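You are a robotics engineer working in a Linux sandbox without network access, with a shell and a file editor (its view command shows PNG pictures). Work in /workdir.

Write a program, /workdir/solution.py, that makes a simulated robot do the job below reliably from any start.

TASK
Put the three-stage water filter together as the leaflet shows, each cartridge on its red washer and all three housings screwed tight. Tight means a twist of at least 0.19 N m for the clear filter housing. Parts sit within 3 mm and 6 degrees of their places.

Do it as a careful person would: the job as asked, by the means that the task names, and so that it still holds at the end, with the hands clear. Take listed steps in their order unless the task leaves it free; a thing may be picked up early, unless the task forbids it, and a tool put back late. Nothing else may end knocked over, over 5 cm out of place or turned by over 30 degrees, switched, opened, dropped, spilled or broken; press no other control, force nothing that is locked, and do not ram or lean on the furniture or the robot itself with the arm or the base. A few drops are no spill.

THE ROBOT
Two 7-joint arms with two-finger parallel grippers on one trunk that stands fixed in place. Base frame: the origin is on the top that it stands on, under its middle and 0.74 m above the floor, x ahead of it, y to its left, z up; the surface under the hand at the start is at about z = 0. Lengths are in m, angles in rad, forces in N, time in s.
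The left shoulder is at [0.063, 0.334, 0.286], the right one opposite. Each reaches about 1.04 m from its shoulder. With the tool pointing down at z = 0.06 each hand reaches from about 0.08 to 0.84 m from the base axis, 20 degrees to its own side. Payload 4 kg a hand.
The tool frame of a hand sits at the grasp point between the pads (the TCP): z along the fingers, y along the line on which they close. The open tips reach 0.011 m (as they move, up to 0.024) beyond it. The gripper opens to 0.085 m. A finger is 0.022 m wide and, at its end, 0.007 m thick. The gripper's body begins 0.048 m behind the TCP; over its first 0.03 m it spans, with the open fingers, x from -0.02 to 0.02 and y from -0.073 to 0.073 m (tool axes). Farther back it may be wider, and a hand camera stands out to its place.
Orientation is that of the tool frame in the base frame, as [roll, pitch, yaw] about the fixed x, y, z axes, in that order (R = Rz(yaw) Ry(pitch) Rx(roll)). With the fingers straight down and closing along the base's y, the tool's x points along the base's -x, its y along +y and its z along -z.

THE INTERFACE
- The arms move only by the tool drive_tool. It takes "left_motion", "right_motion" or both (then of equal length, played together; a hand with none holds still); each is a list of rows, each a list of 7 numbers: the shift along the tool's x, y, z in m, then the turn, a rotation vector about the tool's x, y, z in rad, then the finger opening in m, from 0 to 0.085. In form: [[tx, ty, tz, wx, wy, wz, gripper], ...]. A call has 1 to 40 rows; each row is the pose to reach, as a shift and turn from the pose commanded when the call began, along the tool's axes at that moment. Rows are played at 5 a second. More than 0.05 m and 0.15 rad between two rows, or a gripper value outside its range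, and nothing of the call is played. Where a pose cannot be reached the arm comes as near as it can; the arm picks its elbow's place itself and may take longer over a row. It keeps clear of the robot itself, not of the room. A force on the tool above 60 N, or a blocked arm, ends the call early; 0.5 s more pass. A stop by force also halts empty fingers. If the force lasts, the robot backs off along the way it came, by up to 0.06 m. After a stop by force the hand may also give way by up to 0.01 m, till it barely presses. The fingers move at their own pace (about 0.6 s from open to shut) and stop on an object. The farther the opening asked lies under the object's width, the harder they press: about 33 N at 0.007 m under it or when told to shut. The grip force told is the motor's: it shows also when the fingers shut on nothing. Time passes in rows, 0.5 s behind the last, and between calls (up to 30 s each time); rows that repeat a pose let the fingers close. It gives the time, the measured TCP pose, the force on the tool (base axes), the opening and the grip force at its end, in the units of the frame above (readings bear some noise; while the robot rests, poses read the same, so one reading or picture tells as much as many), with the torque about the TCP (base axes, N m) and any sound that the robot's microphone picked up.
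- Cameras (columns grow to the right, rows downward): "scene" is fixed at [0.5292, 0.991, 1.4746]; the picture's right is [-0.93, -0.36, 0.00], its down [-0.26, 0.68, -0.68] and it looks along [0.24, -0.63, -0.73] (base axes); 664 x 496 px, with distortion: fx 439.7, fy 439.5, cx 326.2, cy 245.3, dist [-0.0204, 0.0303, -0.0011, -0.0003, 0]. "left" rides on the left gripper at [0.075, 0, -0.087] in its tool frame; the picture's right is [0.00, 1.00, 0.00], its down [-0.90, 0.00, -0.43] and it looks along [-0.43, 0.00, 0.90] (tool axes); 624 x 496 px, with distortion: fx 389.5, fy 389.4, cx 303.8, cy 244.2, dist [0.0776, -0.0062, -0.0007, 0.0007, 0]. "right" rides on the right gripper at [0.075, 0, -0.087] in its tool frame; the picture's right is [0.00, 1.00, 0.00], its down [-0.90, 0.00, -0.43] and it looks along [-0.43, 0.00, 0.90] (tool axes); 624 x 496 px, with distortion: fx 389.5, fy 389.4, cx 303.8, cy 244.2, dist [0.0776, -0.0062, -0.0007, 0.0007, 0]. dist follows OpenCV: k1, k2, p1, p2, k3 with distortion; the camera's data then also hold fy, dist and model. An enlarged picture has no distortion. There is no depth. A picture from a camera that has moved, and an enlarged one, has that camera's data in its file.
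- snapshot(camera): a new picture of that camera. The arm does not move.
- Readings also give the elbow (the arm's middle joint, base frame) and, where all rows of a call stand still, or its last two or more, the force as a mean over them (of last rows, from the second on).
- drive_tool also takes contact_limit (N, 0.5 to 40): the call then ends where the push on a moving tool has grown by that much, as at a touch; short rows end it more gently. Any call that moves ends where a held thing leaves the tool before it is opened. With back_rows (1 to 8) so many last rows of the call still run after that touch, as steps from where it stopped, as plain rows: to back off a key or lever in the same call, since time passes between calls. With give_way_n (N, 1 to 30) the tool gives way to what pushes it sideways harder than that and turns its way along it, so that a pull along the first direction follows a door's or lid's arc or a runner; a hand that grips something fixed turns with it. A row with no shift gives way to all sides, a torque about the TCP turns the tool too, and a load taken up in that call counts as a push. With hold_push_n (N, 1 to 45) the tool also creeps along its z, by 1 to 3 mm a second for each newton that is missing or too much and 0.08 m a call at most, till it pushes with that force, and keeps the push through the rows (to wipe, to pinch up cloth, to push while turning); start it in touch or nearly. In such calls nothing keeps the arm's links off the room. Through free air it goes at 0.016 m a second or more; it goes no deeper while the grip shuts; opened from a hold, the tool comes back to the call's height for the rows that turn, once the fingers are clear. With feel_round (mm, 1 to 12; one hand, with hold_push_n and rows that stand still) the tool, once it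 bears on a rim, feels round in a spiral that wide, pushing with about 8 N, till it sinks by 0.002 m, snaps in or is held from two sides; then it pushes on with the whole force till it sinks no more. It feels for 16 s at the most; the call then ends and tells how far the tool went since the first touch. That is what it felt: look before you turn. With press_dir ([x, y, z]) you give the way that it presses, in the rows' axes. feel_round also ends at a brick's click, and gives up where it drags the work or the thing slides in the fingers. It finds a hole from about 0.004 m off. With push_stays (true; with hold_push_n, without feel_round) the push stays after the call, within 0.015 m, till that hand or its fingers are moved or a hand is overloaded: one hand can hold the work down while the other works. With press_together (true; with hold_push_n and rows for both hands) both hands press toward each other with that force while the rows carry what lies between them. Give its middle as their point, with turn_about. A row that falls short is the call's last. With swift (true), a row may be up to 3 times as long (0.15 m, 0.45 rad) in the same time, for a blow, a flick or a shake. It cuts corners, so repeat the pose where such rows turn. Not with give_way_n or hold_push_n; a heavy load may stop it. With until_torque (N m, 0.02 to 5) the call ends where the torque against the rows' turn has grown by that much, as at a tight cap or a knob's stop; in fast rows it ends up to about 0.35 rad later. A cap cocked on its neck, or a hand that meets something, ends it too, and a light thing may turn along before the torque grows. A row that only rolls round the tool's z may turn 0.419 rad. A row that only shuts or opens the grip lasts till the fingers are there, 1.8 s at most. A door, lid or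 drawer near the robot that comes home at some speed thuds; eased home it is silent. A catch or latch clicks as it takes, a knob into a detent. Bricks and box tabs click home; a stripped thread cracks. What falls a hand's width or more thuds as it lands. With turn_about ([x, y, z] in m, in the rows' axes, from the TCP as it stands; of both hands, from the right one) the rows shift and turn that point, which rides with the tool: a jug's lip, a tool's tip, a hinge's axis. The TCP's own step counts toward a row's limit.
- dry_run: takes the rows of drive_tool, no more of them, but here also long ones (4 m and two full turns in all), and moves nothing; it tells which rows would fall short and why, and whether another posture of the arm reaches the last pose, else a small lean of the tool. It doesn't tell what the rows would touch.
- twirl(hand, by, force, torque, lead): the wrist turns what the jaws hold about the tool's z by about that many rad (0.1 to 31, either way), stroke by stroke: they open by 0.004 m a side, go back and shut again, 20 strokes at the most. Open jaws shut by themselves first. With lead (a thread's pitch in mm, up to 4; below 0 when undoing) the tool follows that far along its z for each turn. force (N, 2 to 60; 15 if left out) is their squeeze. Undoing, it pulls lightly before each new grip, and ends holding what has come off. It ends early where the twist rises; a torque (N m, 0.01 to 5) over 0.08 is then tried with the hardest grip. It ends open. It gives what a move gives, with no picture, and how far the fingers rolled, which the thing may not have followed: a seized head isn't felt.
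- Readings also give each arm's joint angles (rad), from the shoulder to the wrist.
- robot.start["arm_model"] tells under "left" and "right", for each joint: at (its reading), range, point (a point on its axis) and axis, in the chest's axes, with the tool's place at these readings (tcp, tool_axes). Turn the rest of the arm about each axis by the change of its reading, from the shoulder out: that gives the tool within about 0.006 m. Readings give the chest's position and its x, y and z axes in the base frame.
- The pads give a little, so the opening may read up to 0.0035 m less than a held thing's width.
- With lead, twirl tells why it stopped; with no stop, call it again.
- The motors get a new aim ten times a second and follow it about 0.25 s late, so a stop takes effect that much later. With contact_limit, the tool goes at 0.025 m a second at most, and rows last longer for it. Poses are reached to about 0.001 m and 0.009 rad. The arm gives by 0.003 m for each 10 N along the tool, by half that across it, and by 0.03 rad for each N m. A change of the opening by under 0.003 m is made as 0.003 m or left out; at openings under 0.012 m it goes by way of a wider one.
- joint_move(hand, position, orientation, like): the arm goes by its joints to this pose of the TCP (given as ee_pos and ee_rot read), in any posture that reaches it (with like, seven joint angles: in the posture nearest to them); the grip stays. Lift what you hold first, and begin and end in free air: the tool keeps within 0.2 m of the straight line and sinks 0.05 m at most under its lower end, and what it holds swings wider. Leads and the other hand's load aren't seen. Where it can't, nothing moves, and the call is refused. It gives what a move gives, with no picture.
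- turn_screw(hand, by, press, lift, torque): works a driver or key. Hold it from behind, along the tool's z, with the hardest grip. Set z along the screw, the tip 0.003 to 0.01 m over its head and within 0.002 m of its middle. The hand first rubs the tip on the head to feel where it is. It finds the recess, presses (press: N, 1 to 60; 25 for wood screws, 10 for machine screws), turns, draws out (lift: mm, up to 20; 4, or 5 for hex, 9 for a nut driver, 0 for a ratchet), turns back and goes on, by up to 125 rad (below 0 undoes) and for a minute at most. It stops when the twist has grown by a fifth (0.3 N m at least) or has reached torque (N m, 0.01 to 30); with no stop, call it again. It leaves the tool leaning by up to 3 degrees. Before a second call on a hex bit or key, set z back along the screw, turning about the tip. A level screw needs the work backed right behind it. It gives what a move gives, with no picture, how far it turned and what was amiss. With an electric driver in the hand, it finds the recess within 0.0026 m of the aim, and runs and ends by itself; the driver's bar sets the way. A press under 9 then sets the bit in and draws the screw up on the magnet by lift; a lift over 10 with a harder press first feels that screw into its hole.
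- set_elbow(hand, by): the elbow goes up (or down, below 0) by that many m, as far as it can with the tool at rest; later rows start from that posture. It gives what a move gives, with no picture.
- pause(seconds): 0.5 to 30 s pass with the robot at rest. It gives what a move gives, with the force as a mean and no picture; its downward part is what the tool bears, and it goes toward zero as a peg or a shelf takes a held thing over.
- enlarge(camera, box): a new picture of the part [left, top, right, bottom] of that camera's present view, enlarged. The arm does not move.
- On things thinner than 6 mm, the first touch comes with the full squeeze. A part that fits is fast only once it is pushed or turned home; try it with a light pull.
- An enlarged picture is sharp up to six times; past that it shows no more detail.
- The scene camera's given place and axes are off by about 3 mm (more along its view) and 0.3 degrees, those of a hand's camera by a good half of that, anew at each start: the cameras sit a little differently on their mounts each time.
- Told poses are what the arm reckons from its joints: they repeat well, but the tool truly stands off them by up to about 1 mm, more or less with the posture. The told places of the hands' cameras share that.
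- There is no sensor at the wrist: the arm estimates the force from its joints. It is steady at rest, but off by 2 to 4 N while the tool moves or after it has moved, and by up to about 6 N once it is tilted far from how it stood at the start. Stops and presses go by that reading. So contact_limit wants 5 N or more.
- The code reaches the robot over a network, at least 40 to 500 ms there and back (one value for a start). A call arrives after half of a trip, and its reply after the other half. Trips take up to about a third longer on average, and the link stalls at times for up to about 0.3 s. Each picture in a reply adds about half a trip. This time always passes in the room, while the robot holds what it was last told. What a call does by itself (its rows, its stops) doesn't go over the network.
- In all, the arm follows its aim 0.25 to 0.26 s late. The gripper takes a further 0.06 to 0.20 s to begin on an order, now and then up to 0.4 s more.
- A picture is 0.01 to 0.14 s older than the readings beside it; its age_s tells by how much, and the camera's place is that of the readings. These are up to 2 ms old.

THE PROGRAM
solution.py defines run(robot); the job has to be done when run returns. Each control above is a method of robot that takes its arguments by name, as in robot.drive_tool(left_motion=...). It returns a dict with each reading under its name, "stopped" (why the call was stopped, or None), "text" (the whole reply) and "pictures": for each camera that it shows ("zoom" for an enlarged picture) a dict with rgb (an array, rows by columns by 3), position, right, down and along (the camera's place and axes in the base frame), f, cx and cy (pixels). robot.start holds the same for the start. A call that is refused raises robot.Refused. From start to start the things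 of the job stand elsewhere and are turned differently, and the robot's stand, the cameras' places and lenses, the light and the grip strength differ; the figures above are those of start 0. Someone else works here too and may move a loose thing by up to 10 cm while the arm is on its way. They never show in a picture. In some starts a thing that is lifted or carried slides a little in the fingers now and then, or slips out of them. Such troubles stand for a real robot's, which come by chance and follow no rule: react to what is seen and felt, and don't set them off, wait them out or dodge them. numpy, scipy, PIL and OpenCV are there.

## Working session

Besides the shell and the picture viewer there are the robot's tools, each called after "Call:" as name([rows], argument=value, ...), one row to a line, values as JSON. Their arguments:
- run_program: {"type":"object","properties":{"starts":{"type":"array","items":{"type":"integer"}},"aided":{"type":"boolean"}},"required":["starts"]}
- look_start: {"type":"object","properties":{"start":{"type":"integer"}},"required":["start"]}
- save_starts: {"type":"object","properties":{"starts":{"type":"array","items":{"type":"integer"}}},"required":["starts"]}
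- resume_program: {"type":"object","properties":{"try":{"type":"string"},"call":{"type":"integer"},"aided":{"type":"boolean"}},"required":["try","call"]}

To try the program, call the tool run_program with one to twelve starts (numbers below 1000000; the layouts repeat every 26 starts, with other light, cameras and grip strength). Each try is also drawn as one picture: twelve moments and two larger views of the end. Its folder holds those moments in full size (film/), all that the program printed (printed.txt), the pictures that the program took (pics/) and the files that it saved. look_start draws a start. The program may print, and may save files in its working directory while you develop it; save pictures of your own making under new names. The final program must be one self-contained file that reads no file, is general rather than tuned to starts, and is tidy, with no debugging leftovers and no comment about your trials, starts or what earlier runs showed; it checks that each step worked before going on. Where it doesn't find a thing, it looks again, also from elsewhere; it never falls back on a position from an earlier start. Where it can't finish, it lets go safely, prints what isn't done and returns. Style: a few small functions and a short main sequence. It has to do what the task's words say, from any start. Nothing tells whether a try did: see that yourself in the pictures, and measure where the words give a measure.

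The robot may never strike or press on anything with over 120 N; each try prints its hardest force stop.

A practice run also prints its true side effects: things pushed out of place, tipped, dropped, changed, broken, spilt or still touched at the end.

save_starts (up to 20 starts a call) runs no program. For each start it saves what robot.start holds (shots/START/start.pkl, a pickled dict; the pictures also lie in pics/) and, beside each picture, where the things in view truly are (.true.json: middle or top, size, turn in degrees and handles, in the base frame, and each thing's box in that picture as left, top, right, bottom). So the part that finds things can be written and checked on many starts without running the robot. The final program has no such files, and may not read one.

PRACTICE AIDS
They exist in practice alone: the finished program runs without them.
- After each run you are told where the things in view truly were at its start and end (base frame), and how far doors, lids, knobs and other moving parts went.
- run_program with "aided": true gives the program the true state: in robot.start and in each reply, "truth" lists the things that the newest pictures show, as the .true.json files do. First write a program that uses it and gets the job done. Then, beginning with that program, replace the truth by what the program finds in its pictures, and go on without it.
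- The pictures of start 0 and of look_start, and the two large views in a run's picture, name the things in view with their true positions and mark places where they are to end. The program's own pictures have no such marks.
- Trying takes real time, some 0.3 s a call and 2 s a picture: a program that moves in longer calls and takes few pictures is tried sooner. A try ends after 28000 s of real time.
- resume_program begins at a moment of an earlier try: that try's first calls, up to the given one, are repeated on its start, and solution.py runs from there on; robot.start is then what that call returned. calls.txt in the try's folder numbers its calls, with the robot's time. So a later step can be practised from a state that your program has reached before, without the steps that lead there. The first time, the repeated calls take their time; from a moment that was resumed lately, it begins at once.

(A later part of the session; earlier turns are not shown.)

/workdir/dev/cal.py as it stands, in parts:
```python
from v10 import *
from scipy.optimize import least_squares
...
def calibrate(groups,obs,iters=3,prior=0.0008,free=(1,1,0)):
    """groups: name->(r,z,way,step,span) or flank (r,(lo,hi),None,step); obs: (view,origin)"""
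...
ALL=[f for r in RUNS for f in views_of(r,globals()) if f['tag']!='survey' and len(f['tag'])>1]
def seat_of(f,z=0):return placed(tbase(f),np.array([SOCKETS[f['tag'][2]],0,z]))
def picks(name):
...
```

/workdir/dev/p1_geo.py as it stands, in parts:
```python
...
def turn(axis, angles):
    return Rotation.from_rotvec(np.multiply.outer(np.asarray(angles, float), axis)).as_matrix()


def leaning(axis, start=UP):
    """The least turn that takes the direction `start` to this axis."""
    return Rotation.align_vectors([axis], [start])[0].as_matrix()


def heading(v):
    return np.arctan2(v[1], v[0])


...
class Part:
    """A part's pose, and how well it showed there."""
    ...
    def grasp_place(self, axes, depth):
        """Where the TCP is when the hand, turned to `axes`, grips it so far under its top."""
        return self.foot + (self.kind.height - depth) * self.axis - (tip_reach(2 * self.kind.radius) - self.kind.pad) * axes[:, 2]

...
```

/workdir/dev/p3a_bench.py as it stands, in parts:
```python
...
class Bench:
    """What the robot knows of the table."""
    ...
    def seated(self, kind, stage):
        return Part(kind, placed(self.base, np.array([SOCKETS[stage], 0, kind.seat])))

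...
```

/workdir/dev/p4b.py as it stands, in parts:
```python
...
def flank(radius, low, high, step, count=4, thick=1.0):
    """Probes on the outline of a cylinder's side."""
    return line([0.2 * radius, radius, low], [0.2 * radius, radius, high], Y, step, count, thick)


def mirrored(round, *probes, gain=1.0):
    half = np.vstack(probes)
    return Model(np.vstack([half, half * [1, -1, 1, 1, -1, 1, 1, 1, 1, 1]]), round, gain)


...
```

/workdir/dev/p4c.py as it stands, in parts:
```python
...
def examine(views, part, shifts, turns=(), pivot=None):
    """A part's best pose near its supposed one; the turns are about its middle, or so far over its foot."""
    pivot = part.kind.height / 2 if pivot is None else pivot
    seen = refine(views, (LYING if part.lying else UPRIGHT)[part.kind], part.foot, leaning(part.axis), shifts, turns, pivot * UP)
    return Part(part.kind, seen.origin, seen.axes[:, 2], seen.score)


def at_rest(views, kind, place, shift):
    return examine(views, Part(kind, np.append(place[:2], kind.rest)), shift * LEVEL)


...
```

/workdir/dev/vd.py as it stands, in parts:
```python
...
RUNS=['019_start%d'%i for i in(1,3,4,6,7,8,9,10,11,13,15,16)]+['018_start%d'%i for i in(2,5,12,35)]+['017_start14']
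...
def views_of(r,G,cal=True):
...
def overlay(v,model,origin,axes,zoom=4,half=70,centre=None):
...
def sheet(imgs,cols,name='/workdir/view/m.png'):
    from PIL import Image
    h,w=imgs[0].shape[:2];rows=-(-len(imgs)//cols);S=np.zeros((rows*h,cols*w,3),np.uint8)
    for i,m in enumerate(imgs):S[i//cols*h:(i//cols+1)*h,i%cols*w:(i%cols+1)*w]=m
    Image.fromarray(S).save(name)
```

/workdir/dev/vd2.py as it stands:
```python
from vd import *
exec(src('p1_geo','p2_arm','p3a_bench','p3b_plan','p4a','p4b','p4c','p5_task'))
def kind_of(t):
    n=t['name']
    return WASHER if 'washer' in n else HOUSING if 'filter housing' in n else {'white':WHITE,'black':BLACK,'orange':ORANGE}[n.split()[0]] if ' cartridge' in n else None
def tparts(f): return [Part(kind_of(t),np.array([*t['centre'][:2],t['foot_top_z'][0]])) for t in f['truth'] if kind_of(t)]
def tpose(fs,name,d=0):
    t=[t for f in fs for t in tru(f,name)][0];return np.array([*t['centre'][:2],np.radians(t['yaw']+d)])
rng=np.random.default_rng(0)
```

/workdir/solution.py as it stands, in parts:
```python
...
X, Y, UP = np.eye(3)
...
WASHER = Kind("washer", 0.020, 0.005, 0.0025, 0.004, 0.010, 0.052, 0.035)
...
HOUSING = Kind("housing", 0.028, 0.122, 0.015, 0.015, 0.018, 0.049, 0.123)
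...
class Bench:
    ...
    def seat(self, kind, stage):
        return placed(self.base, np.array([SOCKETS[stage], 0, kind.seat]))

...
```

```bash
cd /workdir/dev; cat > w2.py <<'E'
from vd2 import *
R={}
def rec(k,f,e,*s):
    A=f['axes'];R.setdefault(k,[]).append(np.r_[e@turn(UP,heading(A[:,0]))*1e3,s])
for r in RUNS:
  F=views_of(r,globals())
  for i,f in enumerate(F):
    v=f['view'];t=f['tag'];jit=np.append(rng.uniform(-.003,.003,2),0)
    if t[0]=='pick' and t[2]<.1:
        P=min([p for p in tparts(f) if t[1] in p.kind.name],key=lambda p:np.linalg.norm((p.foot-f['p'])[:2]));P.foot[2]=P.kind.rest
        g=Part(P.kind,P.foot+jit)
        for k,(V,sh) in enumerate((([F[i-1]['view']],.01),([F[i-1]['view'],v],.005))):
            free=examine(V,g,sh*np.eye(3),sh/max(P.kind.height/2,.03)*np.eye(3)[:2]);st=at_rest(V,P.kind,free.foot,sh)
            rec(('pick',k,P.kind.name[-7:]),f,st.foot-P.foot,st.score,st.score/free.score)
            if P.kind is WASHER:
                wr=examine(V,Part(WASHER,free.foot+.009*UP),sh*LEVEL);rec(('wrong',k),f,free.foot-P.foot,wr.score,wr.score/free.score)
            g=st
    if t[0] in('peek','check','screw','screwed'):
        stage=t[-1];n={'washer':0,'cartridge':1,'housing':2}.get(t[1],3)+(t[0]=='check')
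        K=[SOCKET,WASHER,(WHITE,BLACK,ORANGE)[stage],HOUSING][n];seat=Bench(tpose([f],'base')).seated(K,stage)
        if t[0]=='screwed':seat.foot[2]=.04
        S=examine([v],Part(K,seat.foot+jit),0.006*LEVEL);rec((t[0],n),f,S.foot-seat.foot,S.score,0)
        if t[0]=='check':
            S=examine([v],Part(K,seat.foot-.012*UP),0.006*LEVEL);rec(('high',n),f,S.foot-seat.foot+.012*UP,S.score,np.linalg.norm((S.foot-seat.foot)[:2])*1e3)
        if t[0] in('screw','screwed'):
            c=examine([v],Part((WHITE,BLACK,ORANGE)[stage],np.append(seat.foot[:2],.057)+jit),0.006*LEVEL);rec((t[0],'cart'),f,c.foot-np.append(seat.foot[:2],.057),c.score,0)
            S=examine([v],Part(K,np.append(c.foot[:2],.0445)),[.006*UP]);rec((t[0],'z'),f,S.foot-seat.foot,S.score,0)
for k in sorted(R,key=str):
    a=np.array(R[k]);print(k,len(a),'mean',a.mean(0),'std',a.std(0)[:3],'max',np.abs(a).max(0),'min',a[:,3:].min(0))
E
time python3 w2.py; grep -h "lowered\|felt" ../runs/019*/printed.txt | awk '{$1="";print}' | sort | awk 'NR%3==0' | cut -c1-70 | column -c 200
```

```text
('check', 1) 50 mean [0.47 0.16 0.   0.72 0.  ] std [0.64 0.64 0.  ] max [2.24 1.53 0.   0.75 0.  ] min [0.68 0.  ]
('check', 2) 48 mean [0.37 0.01 0.   0.85 0.  ] std [0.63 0.63 0.  ] max [1.53 1.66 0.   0.93 0.  ] min [0.74 0.  ]
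('check', 3) 37 mean [-0.57  0.13  0.    0.66  0.  ] std [0.87 0.54 0.  ] max [2.11 1.4  0.   0.85 0.  ] min [0.3 0. ]
('high', 1) 50 mean [-3.85 -0.24 -0.    0.4   4.23] std [2.48 1.45 0.  ] max [8.93 2.81 0.   0.44 9.21] min [0.3  0.44]
('high', 2) 48 mean [-6.15 -0.07 -0.    0.73  6.19] std [3.14 0.73 0.  ] max [12.04  1.88  0.    0.82 12.11] min [0.56 1.21]
('high', 3) 37 mean [-4.09  0.2   0.    0.34  4.24] std [2.44 1.23 0.  ] max [12.88  4.05  0.    0.58 13.16] min [0.13 1.07]
('peek', 0) 50 mean [0.42 0.08 0.   0.72 0.  ] std [0.59 0.57 0.  ] max [1.5  1.71 0.   0.83 0.  ] min [0.37 0.  ]
('peek', 1) 48 mean [ 0.26 -0.    0.    0.73  0.  ] std [0.6  0.62 0.  ] max [1.65 1.67 0.   0.76 0.  ] min [0.66 0.  ]
('peek', 2) 38 mean [0.04 0.08 0.   0.7  0.  ] std [0.7  0.66 0.  ] max [1.88 1.4  0.   0.81 0.  ] min [0.51 0.  ]
('pick', 0, 'housing') 41 mean [-0.54  0.43  0.    0.81  1.03] std [0.64 0.54 0.  ] max [1.68 1.58 0.   0.93 1.52] min [0.44 0.91]
('pick', 0, 'rtridge') 48 mean [0.19 0.09 0.   0.85 0.99] std [0.66 0.58 0.  ] max [1.69 1.71 0.   0.94 1.01] min [0.72 0.97]
('pick', 0, 'washer') 50 mean [0.11 0.15 0.   0.77 1.  ] std [0.58 0.64 0.  ] max [1.61 1.61 0.   0.79 1.01] min [0.75 0.99]
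('pick', 1, 'housing') 41 mean [-0.32  0.33  0.    0.83  0.97] std [0.55 0.46 0.  ] max [1.18 1.34 0.   0.92 1.01] min [0.49 0.91]
('pick', 1, 'rtridge') 48 mean [0.07 0.12 0.   0.86 0.99] std [0.47 0.45 0.  ] max [1.08 1.36 0.   0.96 1.  ] min [0.71 0.95]
('pick', 1, 'washer') 50 mean [0.11 0.08 0.   0.72 0.99] std [0.54 0.5  0.  ] max [1.51 1.08 0.   0.78 1.  ] min [0.62 0.93]
('screw', 'cart') 38 mean [0.4  0.1  0.   0.72 0.  ] std [0.68 0.54 0.  ] max [2.14 1.22 0.   0.84 0.  ] min [0.49 0.  ]
('screw', 'z') 38 mean [0.4  0.1  0.98 0.64 0.  ] std [0.68 0.54 1.06] max [2.14 1.22 3.72 0.81 0.  ] min [-0.02  0.  ]
('screw', 3) 38 mean [-0.05  0.27  0.    0.69  0.  ] std [0.74 0.99 0.  ] max [3.16 5.39 0.   0.82 0.  ] min [0.19 0.  ]
('screwed', 'cart') 35 mean [0.14 0.25 0.   0.75 0.  ] std [0.83 0.78 0.  ] max [2.06 1.64 0.   0.86 0.  ] min [0.56 0.  ]
('screwed', 'z') 35 mean [0.14 0.25 1.59 0.58 0.  ] std [0.83 0.78 2.41] max [ 2.06  1.64 14.17  0.7   0.  ] min [0. 0.]
('screwed', 3) 35 mean [-0.36  0.38  0.    0.62  0.  ] std [1.18 0.84 0.  ] max [5.79 3.58 0.   0.76 0.  ] min [0.17 0.  ]
('wrong', 0) 50 mean [-0.13  0.17 -0.22  0.69  0.89] std [0.89 0.63 1.2 ] max [2.74 1.7  3.76 0.73 0.94] min [0.55 0.72]
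('wrong', 1) 50 mean [-0.09  0.08 -0.43  0.4   0.54] std [0.71 0.5  0.76] max [1.83 1.11 2.14 0.51 0.7 ] min [0.23 0.34]
real	0m41.984s
user	0m41.183s
sys	0m1.562s
bash: column: command not found
```

```bash
cd /workdir/dev; cat > w3.py <<'E'
from vd2 import *
I=[]
for r in RUNS:
  for f in views_of(r,globals()):
    v=f['view'];t=f['tag']
    if t[0] in('screw','screwed') or t[:2]==('check','housing'):
        seat=Bench(tpose([f],'base')).seated(HOUSING,t[-1])
        if t[0]=='screwed':seat.foot[2]=.04
        S=examine([v],seat,0.006*LEVEL);I.append((S.score,r,t,overlay(v,UPRIGHT[HOUSING],seat.foot,np.eye(3),2,130)))
I.sort(key=lambda x:x[0]);print([(round(x[0],2),x[1],x[2]) for x in I[:14]])
sheet([x[3] for x in I[:5]+I[-1:]],3)
E
python3 w3.py;  grep -h "lowered\|felt" ../runs/019*/printed.txt | awk '{$1="";print}' | sort | awk 'NR%3==0' | cut -c1-70 | paste - - -
```

```text
[(np.float64(0.17), '019_start8', ('screwed', 0)), (np.float64(0.19), '019_start8', ('screw', 0)), (np.float64(0.3), '018_start5', ('check', 'housing', 1)), (np.float64(0.43), '018_start5', ('check', 'housing', 2)), (np.float64(0.52), '019_start6', ('check', 'housing', 2)), (np.float64(0.53), '019_start13', ('check', 'housing', 2)), (np.float64(0.54), '019_start16', ('screwed', 0)), (np.float64(0.54), '019_start4', ('check', 'housing', 2)), (np.float64(0.54), '019_start3', ('check', 'housing', 2)), (np.float64(0.55), '019_start16', ('screwed', 2)), (np.float64(0.55), '019_start15', ('check', 'housing', 2)), (np.float64(0.55), '019_start6', ('screwed', 0)), (np.float64(0.56), '019_start10', ('screwed', 1)), (np.float64(0.56), '019_start10', ('check', 'housing', 2))]
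 felt [-0.0003 0.0001 0.004 ]	 felt [-0.0008 -0.0003 0.0021]	 felt [-0.0014 -0.0011 0.005 ]
 felt [0. 0.0003 0.0067]	 lowered cartridge 0 -0.0001 [ 0.0001 -0.0004 -0.0001]	 lowered cartridge 0 -0.0006 [ 0.0003 0.0002 -0.0006]
 lowered cartridge 0 0.0001 [-0.0001 0.0001 0.0001]	 lowered cartridge 0 0.0002 [-0.0003 0.0001 0.0002]	 lowered cartridge 1 -0.0002 [-0. 0.0002 -0.0002]
 lowered cartridge 1 -0.0006 [ 0.0001 -0.0004 -0.0006]	 lowered cartridge 1 0.0 [0.0006 0.0001 0. ]	 lowered cartridge 1 0.0004 [-0. -0.0005 0.0004]
 lowered cartridge 2 -0.0003 [ 0.0005 -0.0001 -0.0003]	 lowered cartridge 2 -0.0004 [ 0.0005 -0.0004 -0.0004]	 lowered cartridge 2 0.0 [-0.0004 0.0003 0. ]
 lowered cartridge 2 0.0003 [ 0.0004 -0.0004 0.0003]	 lowered housing 0 -0.0006 [-0. 0.0002 -0.0006]	 lowered housing 0 0.0004 [-0.0009 0. 0.0004]
 lowered housing 0 0.0009 [0.0009 0.0001 0.0009]	 lowered housing 1 -0.0001 [-0.0005 0.0004 -0.0001]	 lowered housing 1 0.0002 [ 0.0007 -0.001 0.0002]
 lowered housing 1 0.0006 [0. 0.0003 0.0006]	 lowered housing 1 0.0012 [-0.0011 -0.0001 0.0012]	 lowered housing 2 -0.0002 [-0.001 -0. -0.0002]
 lowered housing 2 0.0001 [ 0.0005 -0. 0.0001]	 lowered housing 2 0.0005 [-0.0002 -0.0001 0.0005]	 lowered housing 2 0.0006 [-0.0001 -0.0004 0.0006]
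 lowered washer 0 0.002 [ 0.0005 -0. 0.002 ]	 lowered washer 0 0.0027 [-0.0002 -0.0002 0.0027]	 lowered washer 0 0.0085 [ 0.0001 -0.0002 0.0085]
 lowered washer 0 0.016 [-0.0003 0.0002 0.016 ]	 lowered washer 1 0.0035 [ 0.0003 -0.0002 0.0035]	 lowered washer 1 0.0044 [0.0001 0.0001 0.0044]
 lowered washer 1 0.0065 [-0.0005 0.0004 0.0065]	 lowered washer 1 0.0157 [-0. 0.0004 0.0157]	 lowered washer 2 0.0042 [-0.0002 0.0005 0.0042]
 lowered washer 2 0.0053 [0.0001 0.0006 0.0053]	 lowered washer 2 0.0152 [-0.0007 0.0003 0.0152]	 lowered washer 2 0.0166 [ 0.0004 -0.0004 0.0166]
```

View /workdir/view/m.png

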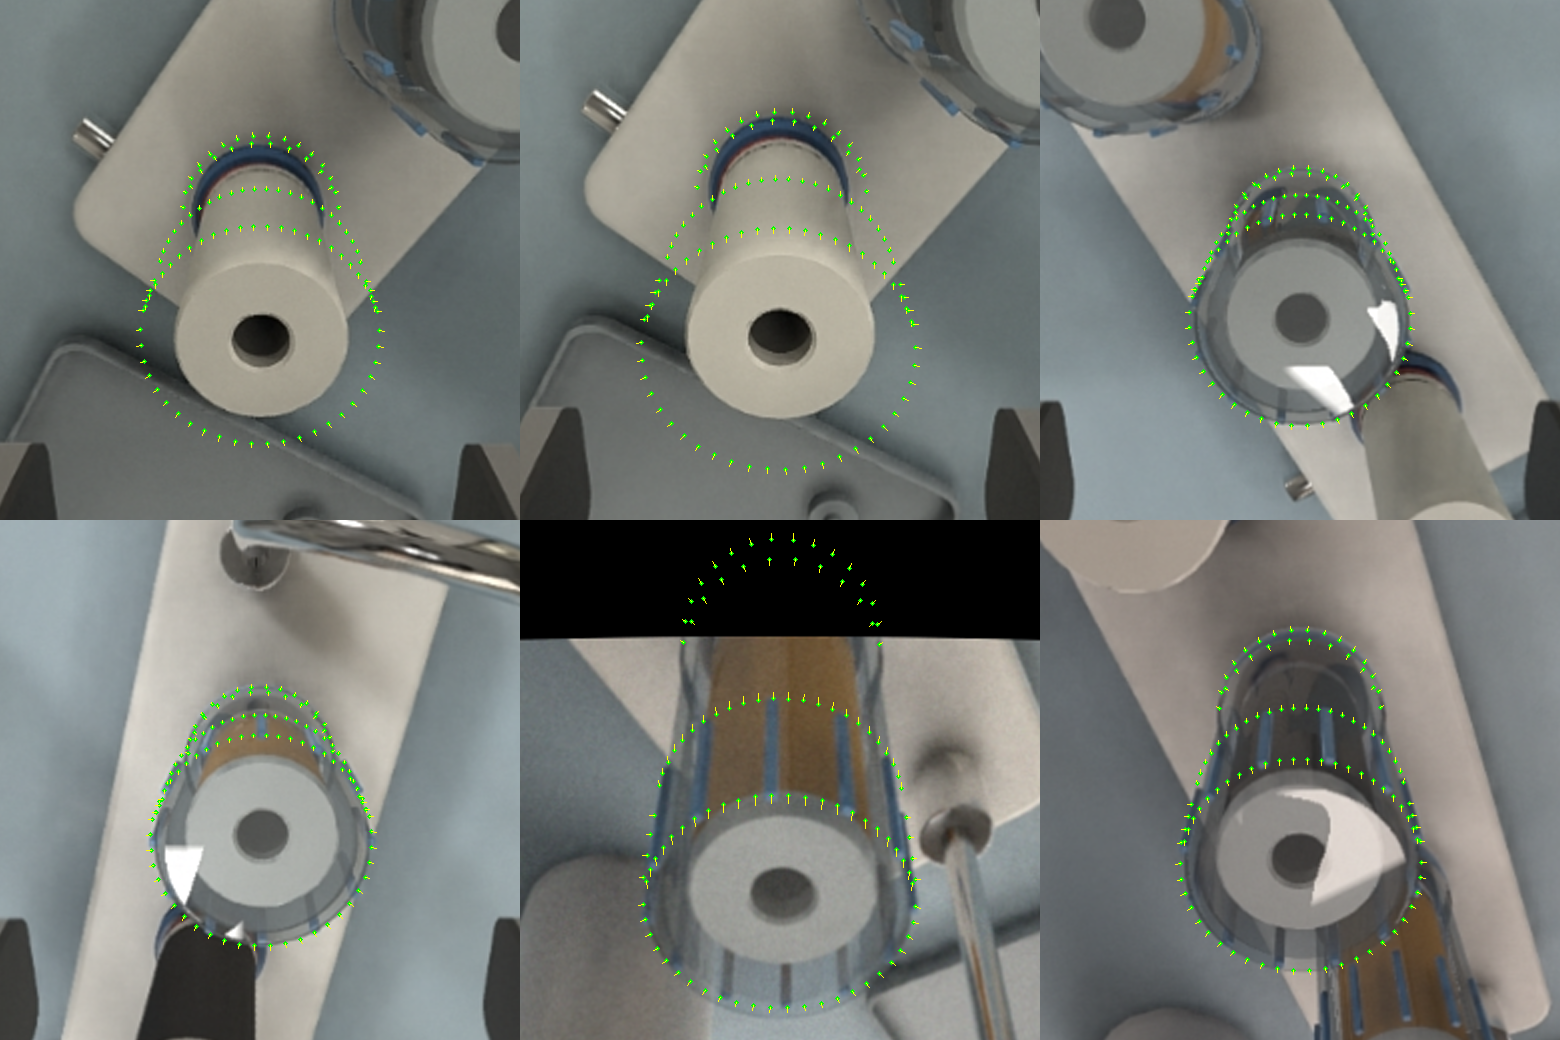

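```bash
cd /workdir/dev; cat > w4.py <<'E'
from vd2 import *
I=[];R={}
for r in RUNS:
  for f in views_of(r,globals()):
    v=f['view'];t=f['tag']
    if t[0]=='peek':
        name=t[1];A=f['axes']
        P=min([p for p in tparts(f) if name in p.kind.name],key=lambda p:np.linalg.norm((p.foot+p.kind.height*UP-f['p'])));k=P.kind
        T=min([t for t in f['truth'] if name in t['name']],key=lambda t:np.linalg.norm(np.array(t['centre'])-P.middle))
        g=Part(k,f['p']-Part(k,0*UP).grasp_place(A,k.depth));H=turn(UP,heading(A[:,0]))
        S=examine([v],g,[0.005*UP],[] if k is WASHER else [0.04*A[:,1]],k.height-k.depth)
        e=(S.middle-T['centre'])@H*1e3;R.setdefault(k.name,[]).append(np.r_[e,np.degrees(S.axis@H)[0],S.score])
        I.append((abs(e[2])+abs(e[0]),r,t,e,S.score,T['tilt'],overlay(v,UPRIGHT[k],S.foot,leaning(S.axis),2,130)))
for k in R:
    a=np.array(R[k]);print(k,len(a),'mean',a.mean(0),'std',a.std(0),'max',np.abs(a).max(0),'min',a[:,4].min(0))
I.sort(key=lambda x:-x[0]);print(*[x[1:6] for x in I[:6]],sep='\n')
sheet([x[-1] for x in I[:6]],3)
E
python3 w4.py
```

```text
washer 50 mean [-0.02  0.09 -0.66  0.    0.59] std [0.73 0.52 1.11 0.   0.12] max [1.77 1.48 3.53 0.   0.74] min 0.2969562503653513
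white cartridge 16 mean [ 0.23 -0.17 -0.49 -0.35  0.65] std [0.55 0.48 1.67 0.68 0.1 ] max [1.32 1.16 6.8  2.16 0.74] min 0.3562267105300705
black cartridge 16 mean [ 0.11  0.   -0.57 -0.26  0.64] std [0.72 0.49 1.58 0.38 0.06] max [1.28 0.98 6.17 1.02 0.71] min 0.5143832088856215
orange cartridge 16 mean [-1.28 -0.28  0.83  2.39  0.71] std [1.03 0.42 0.9  1.27 0.04] max [3.14 0.99 2.31 3.85 0.81] min 0.6538546085357666
housing 38 mean [0.18 0.04 0.26 0.08 0.65] std [0.62 0.51 0.97 0.5  0.06] max [1.59 1.2  4.87 1.12 0.74] min 0.49715229670206706
('018_start12', ('peek', 'cartridge', 0), array([ 0.8 , -1.16, -6.8 ]), np.float64(0.3562267105300705), 1)
('019_start3', ('peek', 'cartridge', 1), array([-1.19, -0.19, -6.17]), np.float64(0.5143832088856215), 1)
('019_start10', ('peek', 'housing', 0), array([0.1 , 0.17, 4.87]), np.float64(0.5655398951396683), 1)
('019_start9', ('peek', 'washer', 2), array([-0.53, -0.  , -3.53]), np.float64(0.6560390966909904), 1)
('019_start13', ('peek', 'cartridge', 2), array([-2.59, -0.58,  1.35]), np.float64(0.7205544696764999), 0)
('019_start9', ('peek', 'washer', 1), array([1.58, 0.54, 2.17]), np.float64(0.3538115259627221), 2)
```

View /workdir/view/m.png

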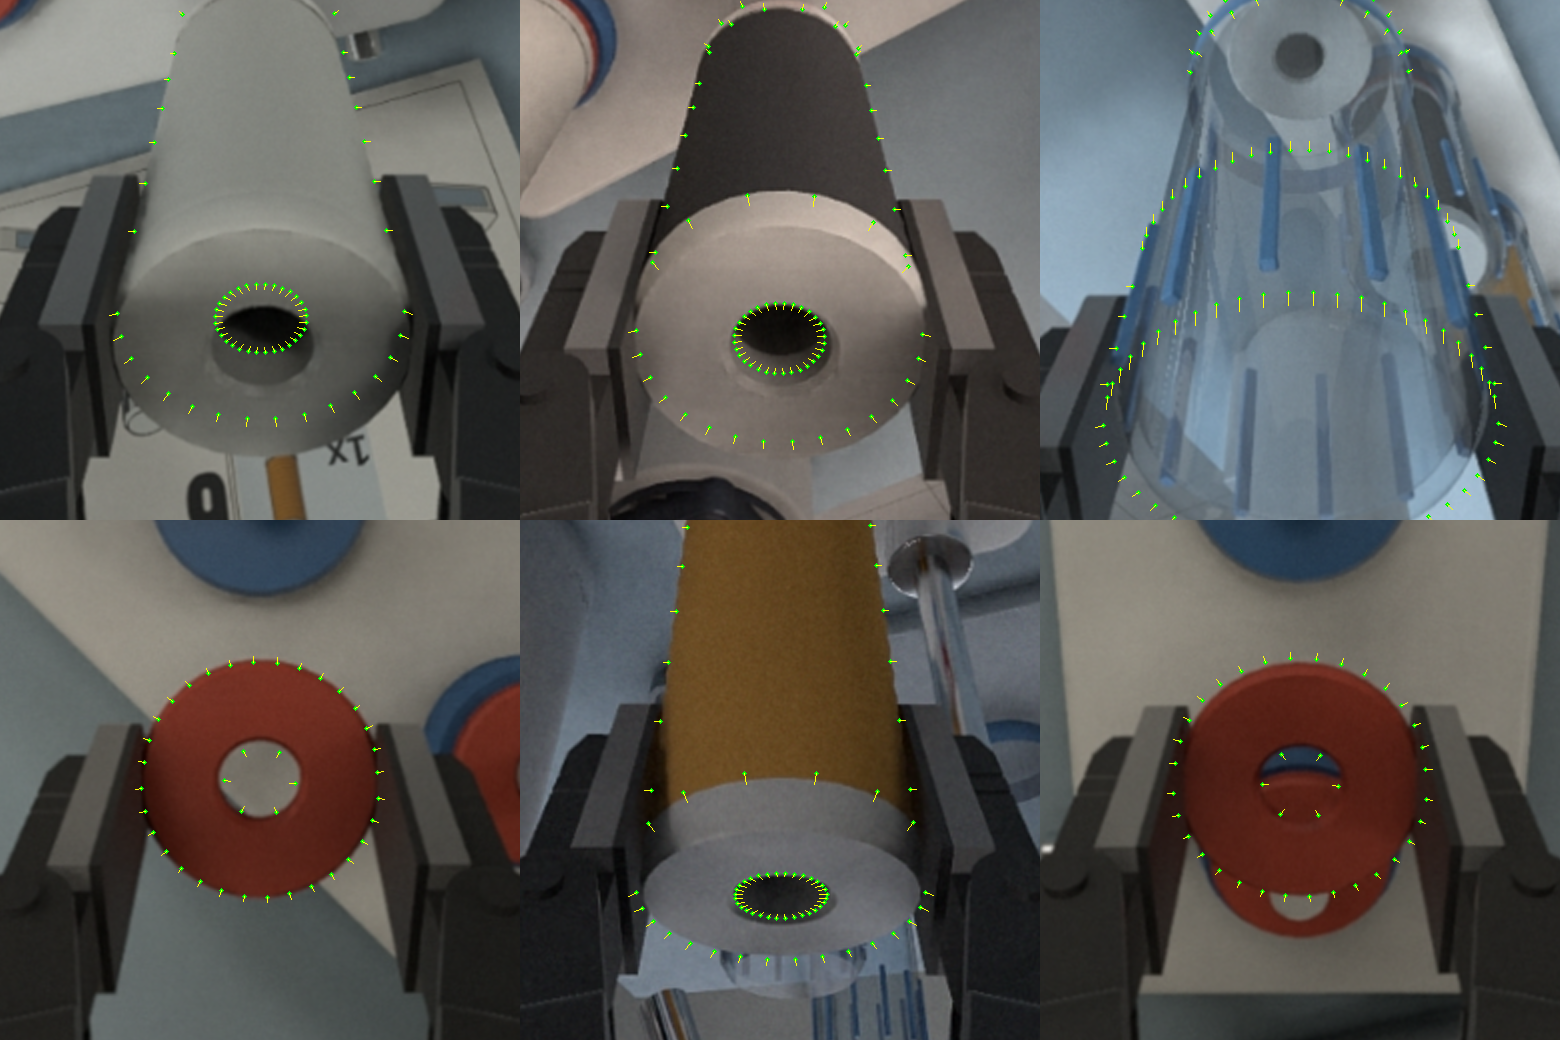

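```bash
cd /workdir/dev; cat > w5.py <<'E'
from vd2 import *
I=[]
for r in [RUNS[i] for i in(0,2,9,10,13,4)]:
  for f in views_of(r,globals()):
    v=f['view'];t=f['tag']
    if t==('peek','cartridge',2):
        k=ORANGE;A=f['axes']
        g=Part(k,f['p']-Part(k,0*UP).grasp_place(A,k.depth))
        I.append(overlay(v,UPRIGHT[k],g.foot,leaning(g.axis),2,140)[:,100:460])
        S=examine([v],g,[0.005*UP],[0.04*A[:,1]],k.height-k.depth);print(r,np.degrees(S.axis@A[:,0]/A[2,2]-g.axis@A[:,0]/A[2,2]),S.score)
        I.append(overlay(v,UPRIGHT[k],S.foot,leaning(S.axis),2,140)[:,100:460])
sheet(I[:8],4)
E
python3 w5.py
```

```text
019_start1 -0.28634621784091563 0.7030351956685384
019_start4 -3.7569740631818225 0.7309412688351749
019_start13 -2.1543203352849893 0.7205544696764999
019_start15 -3.5432139960840257 0.6837797164916992
018_start5 -3.5075712212719643 0.6610342661539713
019_start7 -0.049815742692996746 0.6743661381981589
```

View /workdir/view/m.png

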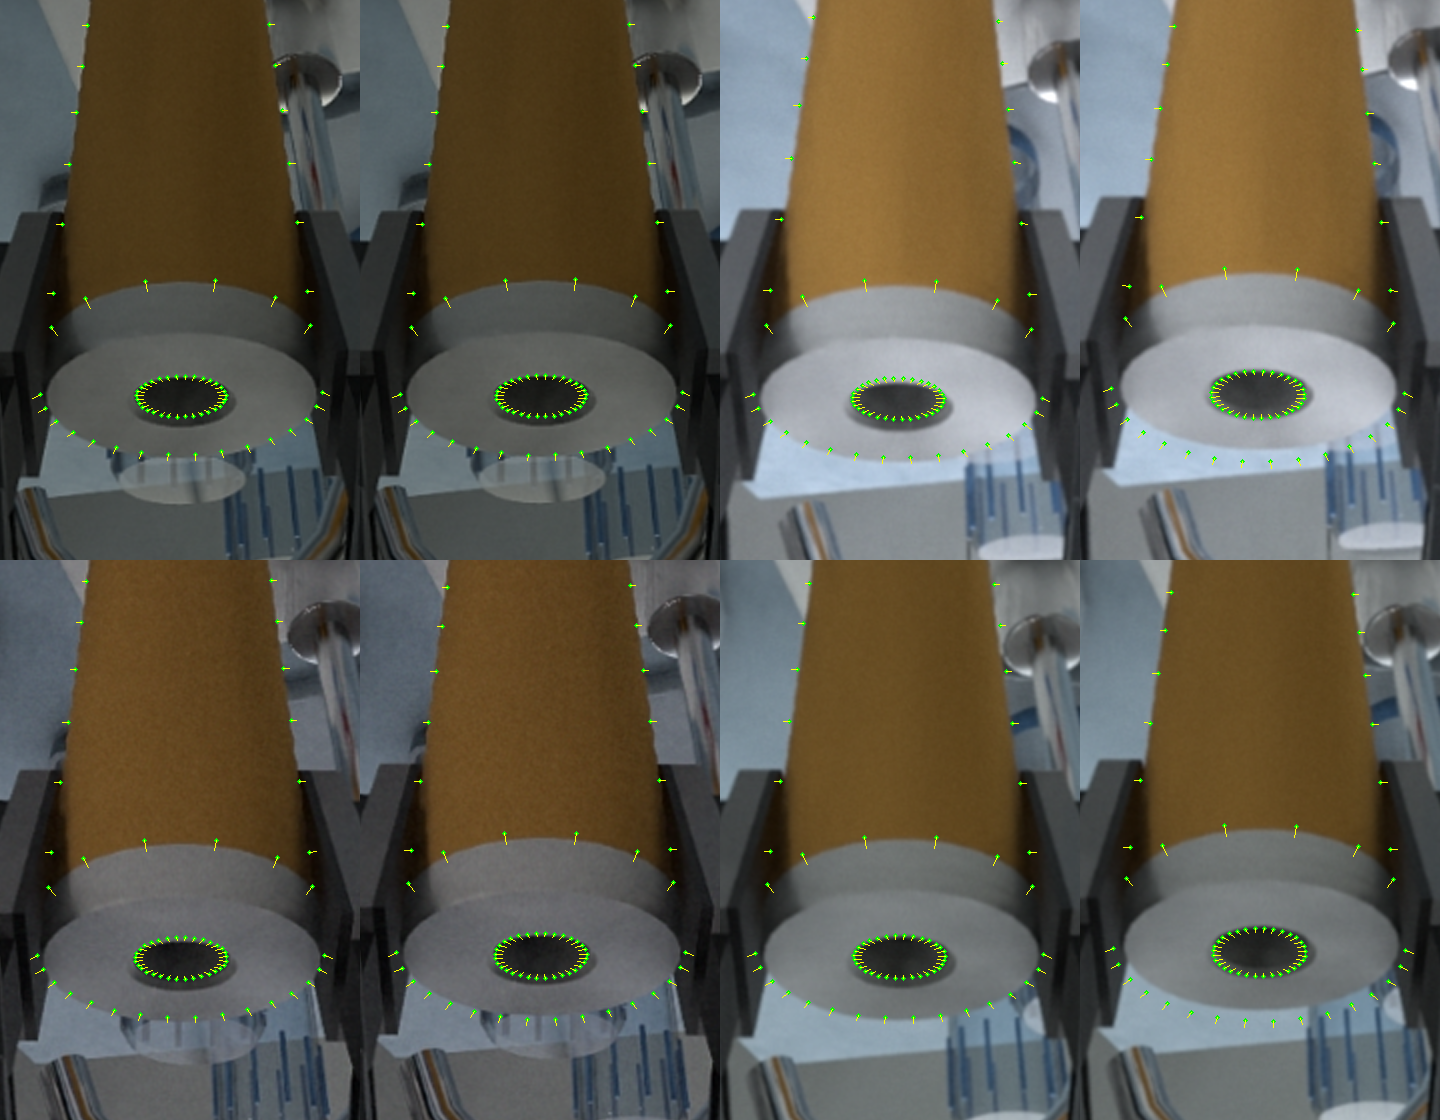

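```bash
cd /workdir/dev; sed -i 's/^from v10 import \*/from vd2 import */; s/tbase(f)/tpose([f],"base")/' cal.py; cat > cal2.py <<'E'
from cal import *
def hands(name):
    O=[]
    for f in ALL:
        if f['tag'][0]=='peek' and f['tag'][1] in name:
            c=[t for t in f['truth'] if name in t['name'] and t['tilt']==0 and np.linalg.norm(np.array(t['centre'])-f['p'])<.07]
            if c:O.append((f['view'],np.array([*c[0]['centre'][:2],c[0]['centre'][2]-kind_of(c[0]).height/2])))
    return O
pale=2*BRIGHT-5*BLUE
for name,side in(('white',0*BLUE),('black',-4*BRIGHT),('orange',-2*BLUE-2*BRIGHT)):
    C={'hnear':(.0068,.1,(-1,0),3*BRIGHT,(0,80)),'hdeep':(.0068,.093,(-1,0),3*BRIGHT,(130,180)),'far':(.02,.1,(1,.5),pale,(100,180)),'foot':(.02,0,(1,-1),pale,(0,70)),'flank':(.0194,(.015,.06),None,pale+side)}
    if side.any():C.update(lo=(.0194,.007,(1,-1),side,(0,70)),hi=(.02,.093,(-1,1),side,(0,70)))
    k={'white':'white sediment','black':'black','orange':'orange'}[name]
    H=[o for n in {t['name'] for f in ALL for t in f['truth'] if t['name'].startswith(name) and 'cartridge' in t['name']} for o in hands(n)]
    print(name,len(H));calibrate(C,picks(name+' cartridge')+H,prior=0.0006)
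print('housing');calibrate({'foot':(.028,0,(1,-1),7*BLUE,(0,80)),'ring':(.028,.011,(-1,1),7*BLUE,(0,70)),'farring':(.027,.011,(1,1),7*BLUE,(110,180)),'farfoot':(.025,0,(-1,-1),7*BLUE,(110,180)),
      'far':(.0285,.112,(1,.5),TINT,(90,180))},picks('housing')+hands('filter housing'),prior=0.0006)
E
sed -i "s/if f\['tag'\]\[0\]=='peek' and f\['tag'\]\[1\] in name/if f['tag'][0]=='peek' and f['tag'][1] in name/" cal2.py; python3 cal2.py
```

```text
white 10
  hnear: r 6.42 z 98.06 n 672 res 0.09
  hdeep: r 6.54 z 91.90 n 667 res 0.10
  far: r 19.94 z 98.39 n 471 res 0.10
  foot: r 20.06 z -0.37 n 574 res 0.20
  flank: r 19.93 z 0.00 n 498 res 0.13
  views 42 mean [ 0.04  0.   -0.  ] std [0.35 0.49 0.  ]
black 11
  hnear: r 6.42 z 98.18 n 688 res 0.14
  hdeep: r 6.40 z 92.22 n 672 res 0.10
  far: r 19.80 z 98.49 n 621 res 0.10
  foot: r 20.54 z 1.87 n 467 res 0.19
  flank: r 19.51 z 0.00 n 510 res 0.14
  lo: r 19.19 z 5.96 n 672 res 0.21
  hi: r 20.08 z 91.64 n 634 res 0.10
  views 43 mean [ 0.06  0.17 -0.  ] std [0.49 0.43 0.  ]
orange 13
  hnear: r 6.48 z 98.62 n 720 res 0.13
  hdeep: r 6.41 z 92.44 n 571 res 0.10
  far: r 19.70 z 98.92 n 643 res 0.12
  foot: r 19.25 z 7.28 n 704 res 0.15
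  flank: r 19.59 z 0.00 n 540 res 0.19
  lo: r 19.25 z 6.71 n 704 res 0.19
  hi: r 20.03 z 92.10 n 627 res 0.10
  views 45 mean [-0.02  0.11  0.  ] std [0.5  0.44 0.  ]
housing
  foot: r 28.54 z 4.04 n 1434 res 0.22
  ring: r 27.35 z 11.98 n 1499 res 0.16
  farring: r 27.62 z 13.88 n 1002 res 0.28
  farfoot: r 27.49 z 2.51 n 1001 res 0.27
  far: r 27.70 z 113.41 n 1373 res 0.35
  views 111 mean [-0.03  0.24  0.  ] std [0.52 0.43 0.  ]
```

```bash
cd /workdir/dev; cat > w6.py <<'E'
from vd2 import *
def cm(side,nh=8,nd=4,nf=0,nb=6,nfoot=6,nfar=8):
    pale=2*BRIGHT-5*BLUE
    bands=[arc(r,z,(-up,up),side,(0,75),nb,0.004) for r,z,up in((0.0193,0.0066,-1),(0.02,0.0918,1)) if side.any()]
    P=[arc(.00645,.0984,(-1,0),3*BRIGHT,(0,100),nh),arc(.0199,.0985,(1,.5),pale,(90,180),nfar),arc(.02,0,(1,-1),pale,(0,75),nfoot,.002),flank(.0192,.01,.07,pale+side,6)]+bands
    if nd:P.append(arc(.00645,.0922,(-1,0),3*BRIGHT,(125,180),nd))
    if nf:P.append(arc(.00645,.0984,(-1,0),3*BRIGHT,(100,180),nf))
    return mirrored(True,*P)
D=[]
for r in RUNS:
  for f in views_of(r,globals()):
    t=f['tag']
    if t[:2] in(('peek','cartridge'),('peek','housing')):
        name=t[1];A=f['axes']
        P=min([p for p in tparts(f) if name in p.kind.name],key=lambda p:np.linalg.norm((p.foot+p.kind.height*UP-f['p'])));k=P.kind
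        T=min([t for t in f['truth'] if name in t['name']],key=lambda t:np.linalg.norm(np.array(t['centre'])-P.middle))
        D.append((f,k,T))
for label,kw in(('old',None),('a',{}),('b',dict(nd=0,nf=4)),('c',dict(nd=3,nf=3))):
  if kw is not None:
    for k,side in SIDES.items():UPRIGHT[k]=cm(side,**kw)
  for mode in('z','xz','xyz'):
    R={}
    for f,k,T in D:
        if k is HOUSING and label!='old':continue
        A=f['axes'];g=Part(k,f['p']-Part(k,0*UP).grasp_place(A,k.depth));H=turn(UP,heading(A[:,0]))
        sh={'z':[.005*UP],'xz':[.005*UP,.002*H[:,0]],'xyz':[.005*UP,.002*H[:,0],.001*H[:,1]]}[mode]
        S=examine([f['view']],g,sh,[0.04*A[:,1]]+([0.02*H[:,0]] if mode=='xyz' else []),k.height-k.depth)
        e=(S.middle-T['centre'])@H*1e3
        if T['tilt']<2:R.setdefault(k.name[:5],[]).append(np.r_[e[0],e[2],np.degrees(S.axis@H)[0],((S.foot-T['centre'])@H)[0]*1e3,S.score])
        else: print('   ',k.name,T['tilt'],np.degrees(S.axis@H)[:2],e)
    for k in R:
        a=np.array(R[k]);print(label,mode,k,'mean',a.mean(0),'std',a.std(0)[:4],'max',np.abs(a).max(0)[:4],'min %.2f'%a[:,4].min(0))
E
python3 w6.py
```

```text
    housing 2 [1.12 0.  ] [-1.59  1.15 -0.27]
    housing 2 [0.68 0.  ] [-1.08  0.55 -1.08]
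    orange cartridge 4 [3.45 0.  ] [-0.89 -0.02 -0.24]
old z white mean [ 0.23 -0.49 -0.35  0.53  0.65] std [0.55 1.67 0.68 1.03] max [1.32 6.8  2.16 2.69] min 0.36
old z black mean [ 0.11 -0.57 -0.26  0.34  0.64] std [0.72 1.58 0.38 0.69] max [1.28 6.17 1.02 1.2 ] min 0.51
old z orang mean [-1.3   0.9   2.32 -3.33  0.72] std [1.06 0.88 1.28 1.91] max [3.14 2.31 3.85 5.28] min 0.65
old z housi mean [0.26 0.31 0.04 0.22 0.64] std [0.51 0.97 0.48 0.74] max [1.19 4.87 1.11 1.98] min 0.50
    housing 2 [1.35 0.01] [-1.34  1.15 -0.17]
    housing 2 [1.01 0.  ] [-0.57  0.55 -0.68]
    orange cartridge 4 [5.34 0.  ] [-4.06 -0.02 -0.72]
old xz white mean [ 0.53 -0.3  -0.32  0.81  0.66] std [1.99 4.63 2.1  0.81] max [ 6.86 18.18  8.33  2.97] min 0.47
old xz black mean [0.58 0.4  0.09 0.5  0.65] std [0.73 0.53 0.45 0.64] max [2.01 1.15 1.59 1.51] min 0.53
old xz orang mean [-3.17 -0.62  1.51 -4.49  0.74] std [1.6  0.9  0.59 1.79] max [4.57 1.9  2.6  6.19] min 0.68
old xz housi mean [-0.35 -0.4  -0.32 -0.01  0.66] std [1.05 1.76 0.6  0.91] max [2.38 5.9  1.61 2.13] min 0.50
    housing 2 [1.62 0.01] [-0.83  0.47  0.4 ]
    housing 2 [0.7 0.5] [-0.83  0.73 -0.85]
    orange cartridge 4 [ 5.33 -0.07] [-4.28  0.02 -0.76]
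old xyz white mean [ 0.57 -0.27 -0.27  0.8   0.67] std [1.89 4.54 1.95 0.83] max [ 6.35 17.82  7.7   3.15] min 0.47
old xyz black mean [0.55 0.4  0.11 0.46 0.66] std [0.72 0.53 0.45 0.63] max [1.88 1.41 1.62 1.5 ] min 0.53
old xyz orang mean [-2.97 -0.41  1.72 -4.47  0.74] std [1.61 0.85 0.81 1.77] max [4.58 1.83 3.8  6.34] min 0.67
old xyz housi mean [-0.41 -0.49 -0.37 -0.02  0.68] std [0.96 1.16 0.53 0.87] max [2.93 3.79 1.7  2.16] min 0.51
    orange cartridge 4 [4.61 0.  ] [-1.61 -0.02 -0.05]
a z white mean [ 0.3  -0.3  -0.46  0.71  0.67] std [0.58 0.74 0.81 1.18] max [1.52 2.84 2.83 3.68] min 0.39
a z black mean [ 0.23 -0.63 -0.46  0.64  0.7 ] std [0.73 1.56 0.38 0.72] max [1.41 6.07 1.29 1.52] min 0.55
a z orang mean [-1.45  0.93  2.57 -3.69  0.62] std [0.85 0.85 1.09 1.45] max [3.17 2.06 3.84 5.09] min 0.55
    orange cartridge 4 [5.25 0.  ] [-4.29 -0.02 -0.68]
a xz white mean [0.79 0.2  0.   0.79 0.69] std [2.   3.52 1.09 1.32] max [ 6.58 13.26  3.97  3.39] min 0.42
a xz black mean [ 0.77  0.38 -0.05  0.82  0.71] std [0.5  0.5  0.51 0.54] max [1.98 1.39 1.51 1.7 ] min 0.56
a xz orang mean [-2.91 -0.37  1.75 -4.44  0.64] std [1.34 0.47 0.69 1.76] max [4.51 1.17 2.58 6.02] min 0.56
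    orange cartridge 4 [ 4.93 -0.12] [-2.38  0.07 -0.22]
a xyz white mean [1.18 0.7  0.08 1.1  0.7 ] std [0.84 2.08 1.19 0.95] max [2.96 7.14 4.31 3.3 ] min 0.43
a xyz black mean [ 0.67  0.29 -0.01  0.67  0.72] std [0.49 0.49 0.46 0.51] max [1.75 1.08 1.43 1.62] min 0.56
a xyz orang mean [-2.82 -0.36  1.63 -4.24  0.65] std [1.59 0.58 0.79 2.16] max [4.5  1.46 2.44 6.25] min 0.59
    orange cartridge 4 [3.3 0. ] [-0.8  -0.02 -0.3 ]
b z white mean [ 0.21 -0.27 -0.32  0.49  0.63] std [0.54 0.54 0.52 0.89] max [1.5  1.88 1.86 3.12] min 0.33
b z black mean [ 0.2  -0.71 -0.4   0.55  0.68] std [0.73 1.57 0.41 0.73] max [1.39 6.27 1.3  1.49] min 0.57
b z orang mean [-1.43  0.9   2.52 -3.63  0.7 ] std [0.84 0.87 1.07 1.41] max [2.93 2.   3.79 5.02] min 0.64
    orange cartridge 4 [3.93 0.  ] [ 0.39 -0.02  0.26]
b xz white mean [1.44 1.3  0.4  1.09 0.65] std [0.66 0.73 0.46 0.86] max [3.02 3.36 1.52 3.36] min 0.41
b xz black mean [ 0.72  0.25 -0.06  0.77  0.69] std [0.55 0.47 0.53 0.54] max [1.97 0.9  1.53 1.69] min 0.59
b xz orang mean [-3.01 -0.61  1.56 -4.37  0.73] std [1.35 0.38 0.59 1.73] max [4.58 1.13 2.25 5.76] min 0.67
    orange cartridge 4 [ 5.26 -0.06] [-4.43  0.1  -0.81]
b xyz white mean [1.45 1.38 0.48 1.03 0.66] std [0.64 0.67 0.41 0.86] max [2.95 3.   1.25 3.3 ] min 0.42
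b xyz black mean [ 0.66  0.22 -0.01  0.66  0.7 ] std [0.51 0.44 0.47 0.52] max [1.72 0.94 1.43 1.66] min 0.59
b xyz orang mean [-3.01 -0.63  1.46 -4.28  0.73] std [1.61 0.61 0.7  2.15] max [4.51 1.3  2.21 6.02] min 0.67
    orange cartridge 4 [3.9 0. ] [-1.17 -0.02 -0.22]
c z white mean [ 0.32 -0.31 -0.49  0.74  0.66] std [0.58 0.74 0.81 1.18] max [1.52 2.83 2.86 3.72] min 0.35
c z black mean [ 0.22 -0.67 -0.44  0.61  0.69] std [0.72 1.55 0.43 0.73] max [1.43 6.11 1.32 1.56] min 0.55
c z orang mean [-1.38  0.91  2.45 -3.52  0.65] std [0.83 0.86 1.07 1.39] max [2.89 1.94 3.79 5.01] min 0.58
    orange cartridge 4 [5.18 0.  ] [-4.5  -0.02 -0.84]
c xz white mean [1.37 1.27 0.36 1.06 0.67] std [0.66 0.76 0.49 0.85] max [3.05 3.35 1.56 3.37] min 0.45
c xz black mean [ 0.75  0.34 -0.07  0.81  0.7 ] std [0.54 0.51 0.53 0.56] max [2.   1.07 1.53 1.72] min 0.55
c xz orang mean [-2.9  -0.47  1.66 -4.35  0.66] std [1.4  0.39 0.68 1.76] max [4.58 1.12 2.51 5.88] min 0.60
    orange cartridge 4 [ 5.37 -0.13] [-4.24  0.1  -0.75]
c xyz white mean [1.29 0.88 0.16 1.15 0.68] std [0.69 1.57 1.02 1.  ] max [3.01 4.86 3.52 3.33] min 0.38
c xyz black mean [0.62 0.26 0.01 0.61 0.71] std [0.51 0.49 0.43 0.51] max [1.7  1.06 1.4  1.65] min 0.55
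c xyz orang mean [-2.85 -0.43  1.57 -4.22  0.66] std [1.64 0.65 0.82 2.14] max [4.54 1.37 2.88 6.07] min 0.60
```

```bash
cd /workdir/dev; cat > w5.py <<'E'
from vd2 import *
I=[]
for r,st in [(RUNS[i],st) for i,st in((0,2),(2,2),(13,2),(14,0),(0,0),(1,1))]:
  for f in views_of(r,globals()):
    v=f['view'];t=f['tag']
    if t==('peek','cartridge',st):
        k=(WHITE,BLACK,ORANGE)[st];A=f['axes']
        g=Part(k,f['p']-Part(k,0*UP).grasp_place(A,k.depth))
        I.append(overlay(v,UPRIGHT[k],g.foot,leaning(g.axis),4,65,g.foot+.015*UP))
sheet(I,3)
E
python3 w5.py
```

```text
(no output)
```

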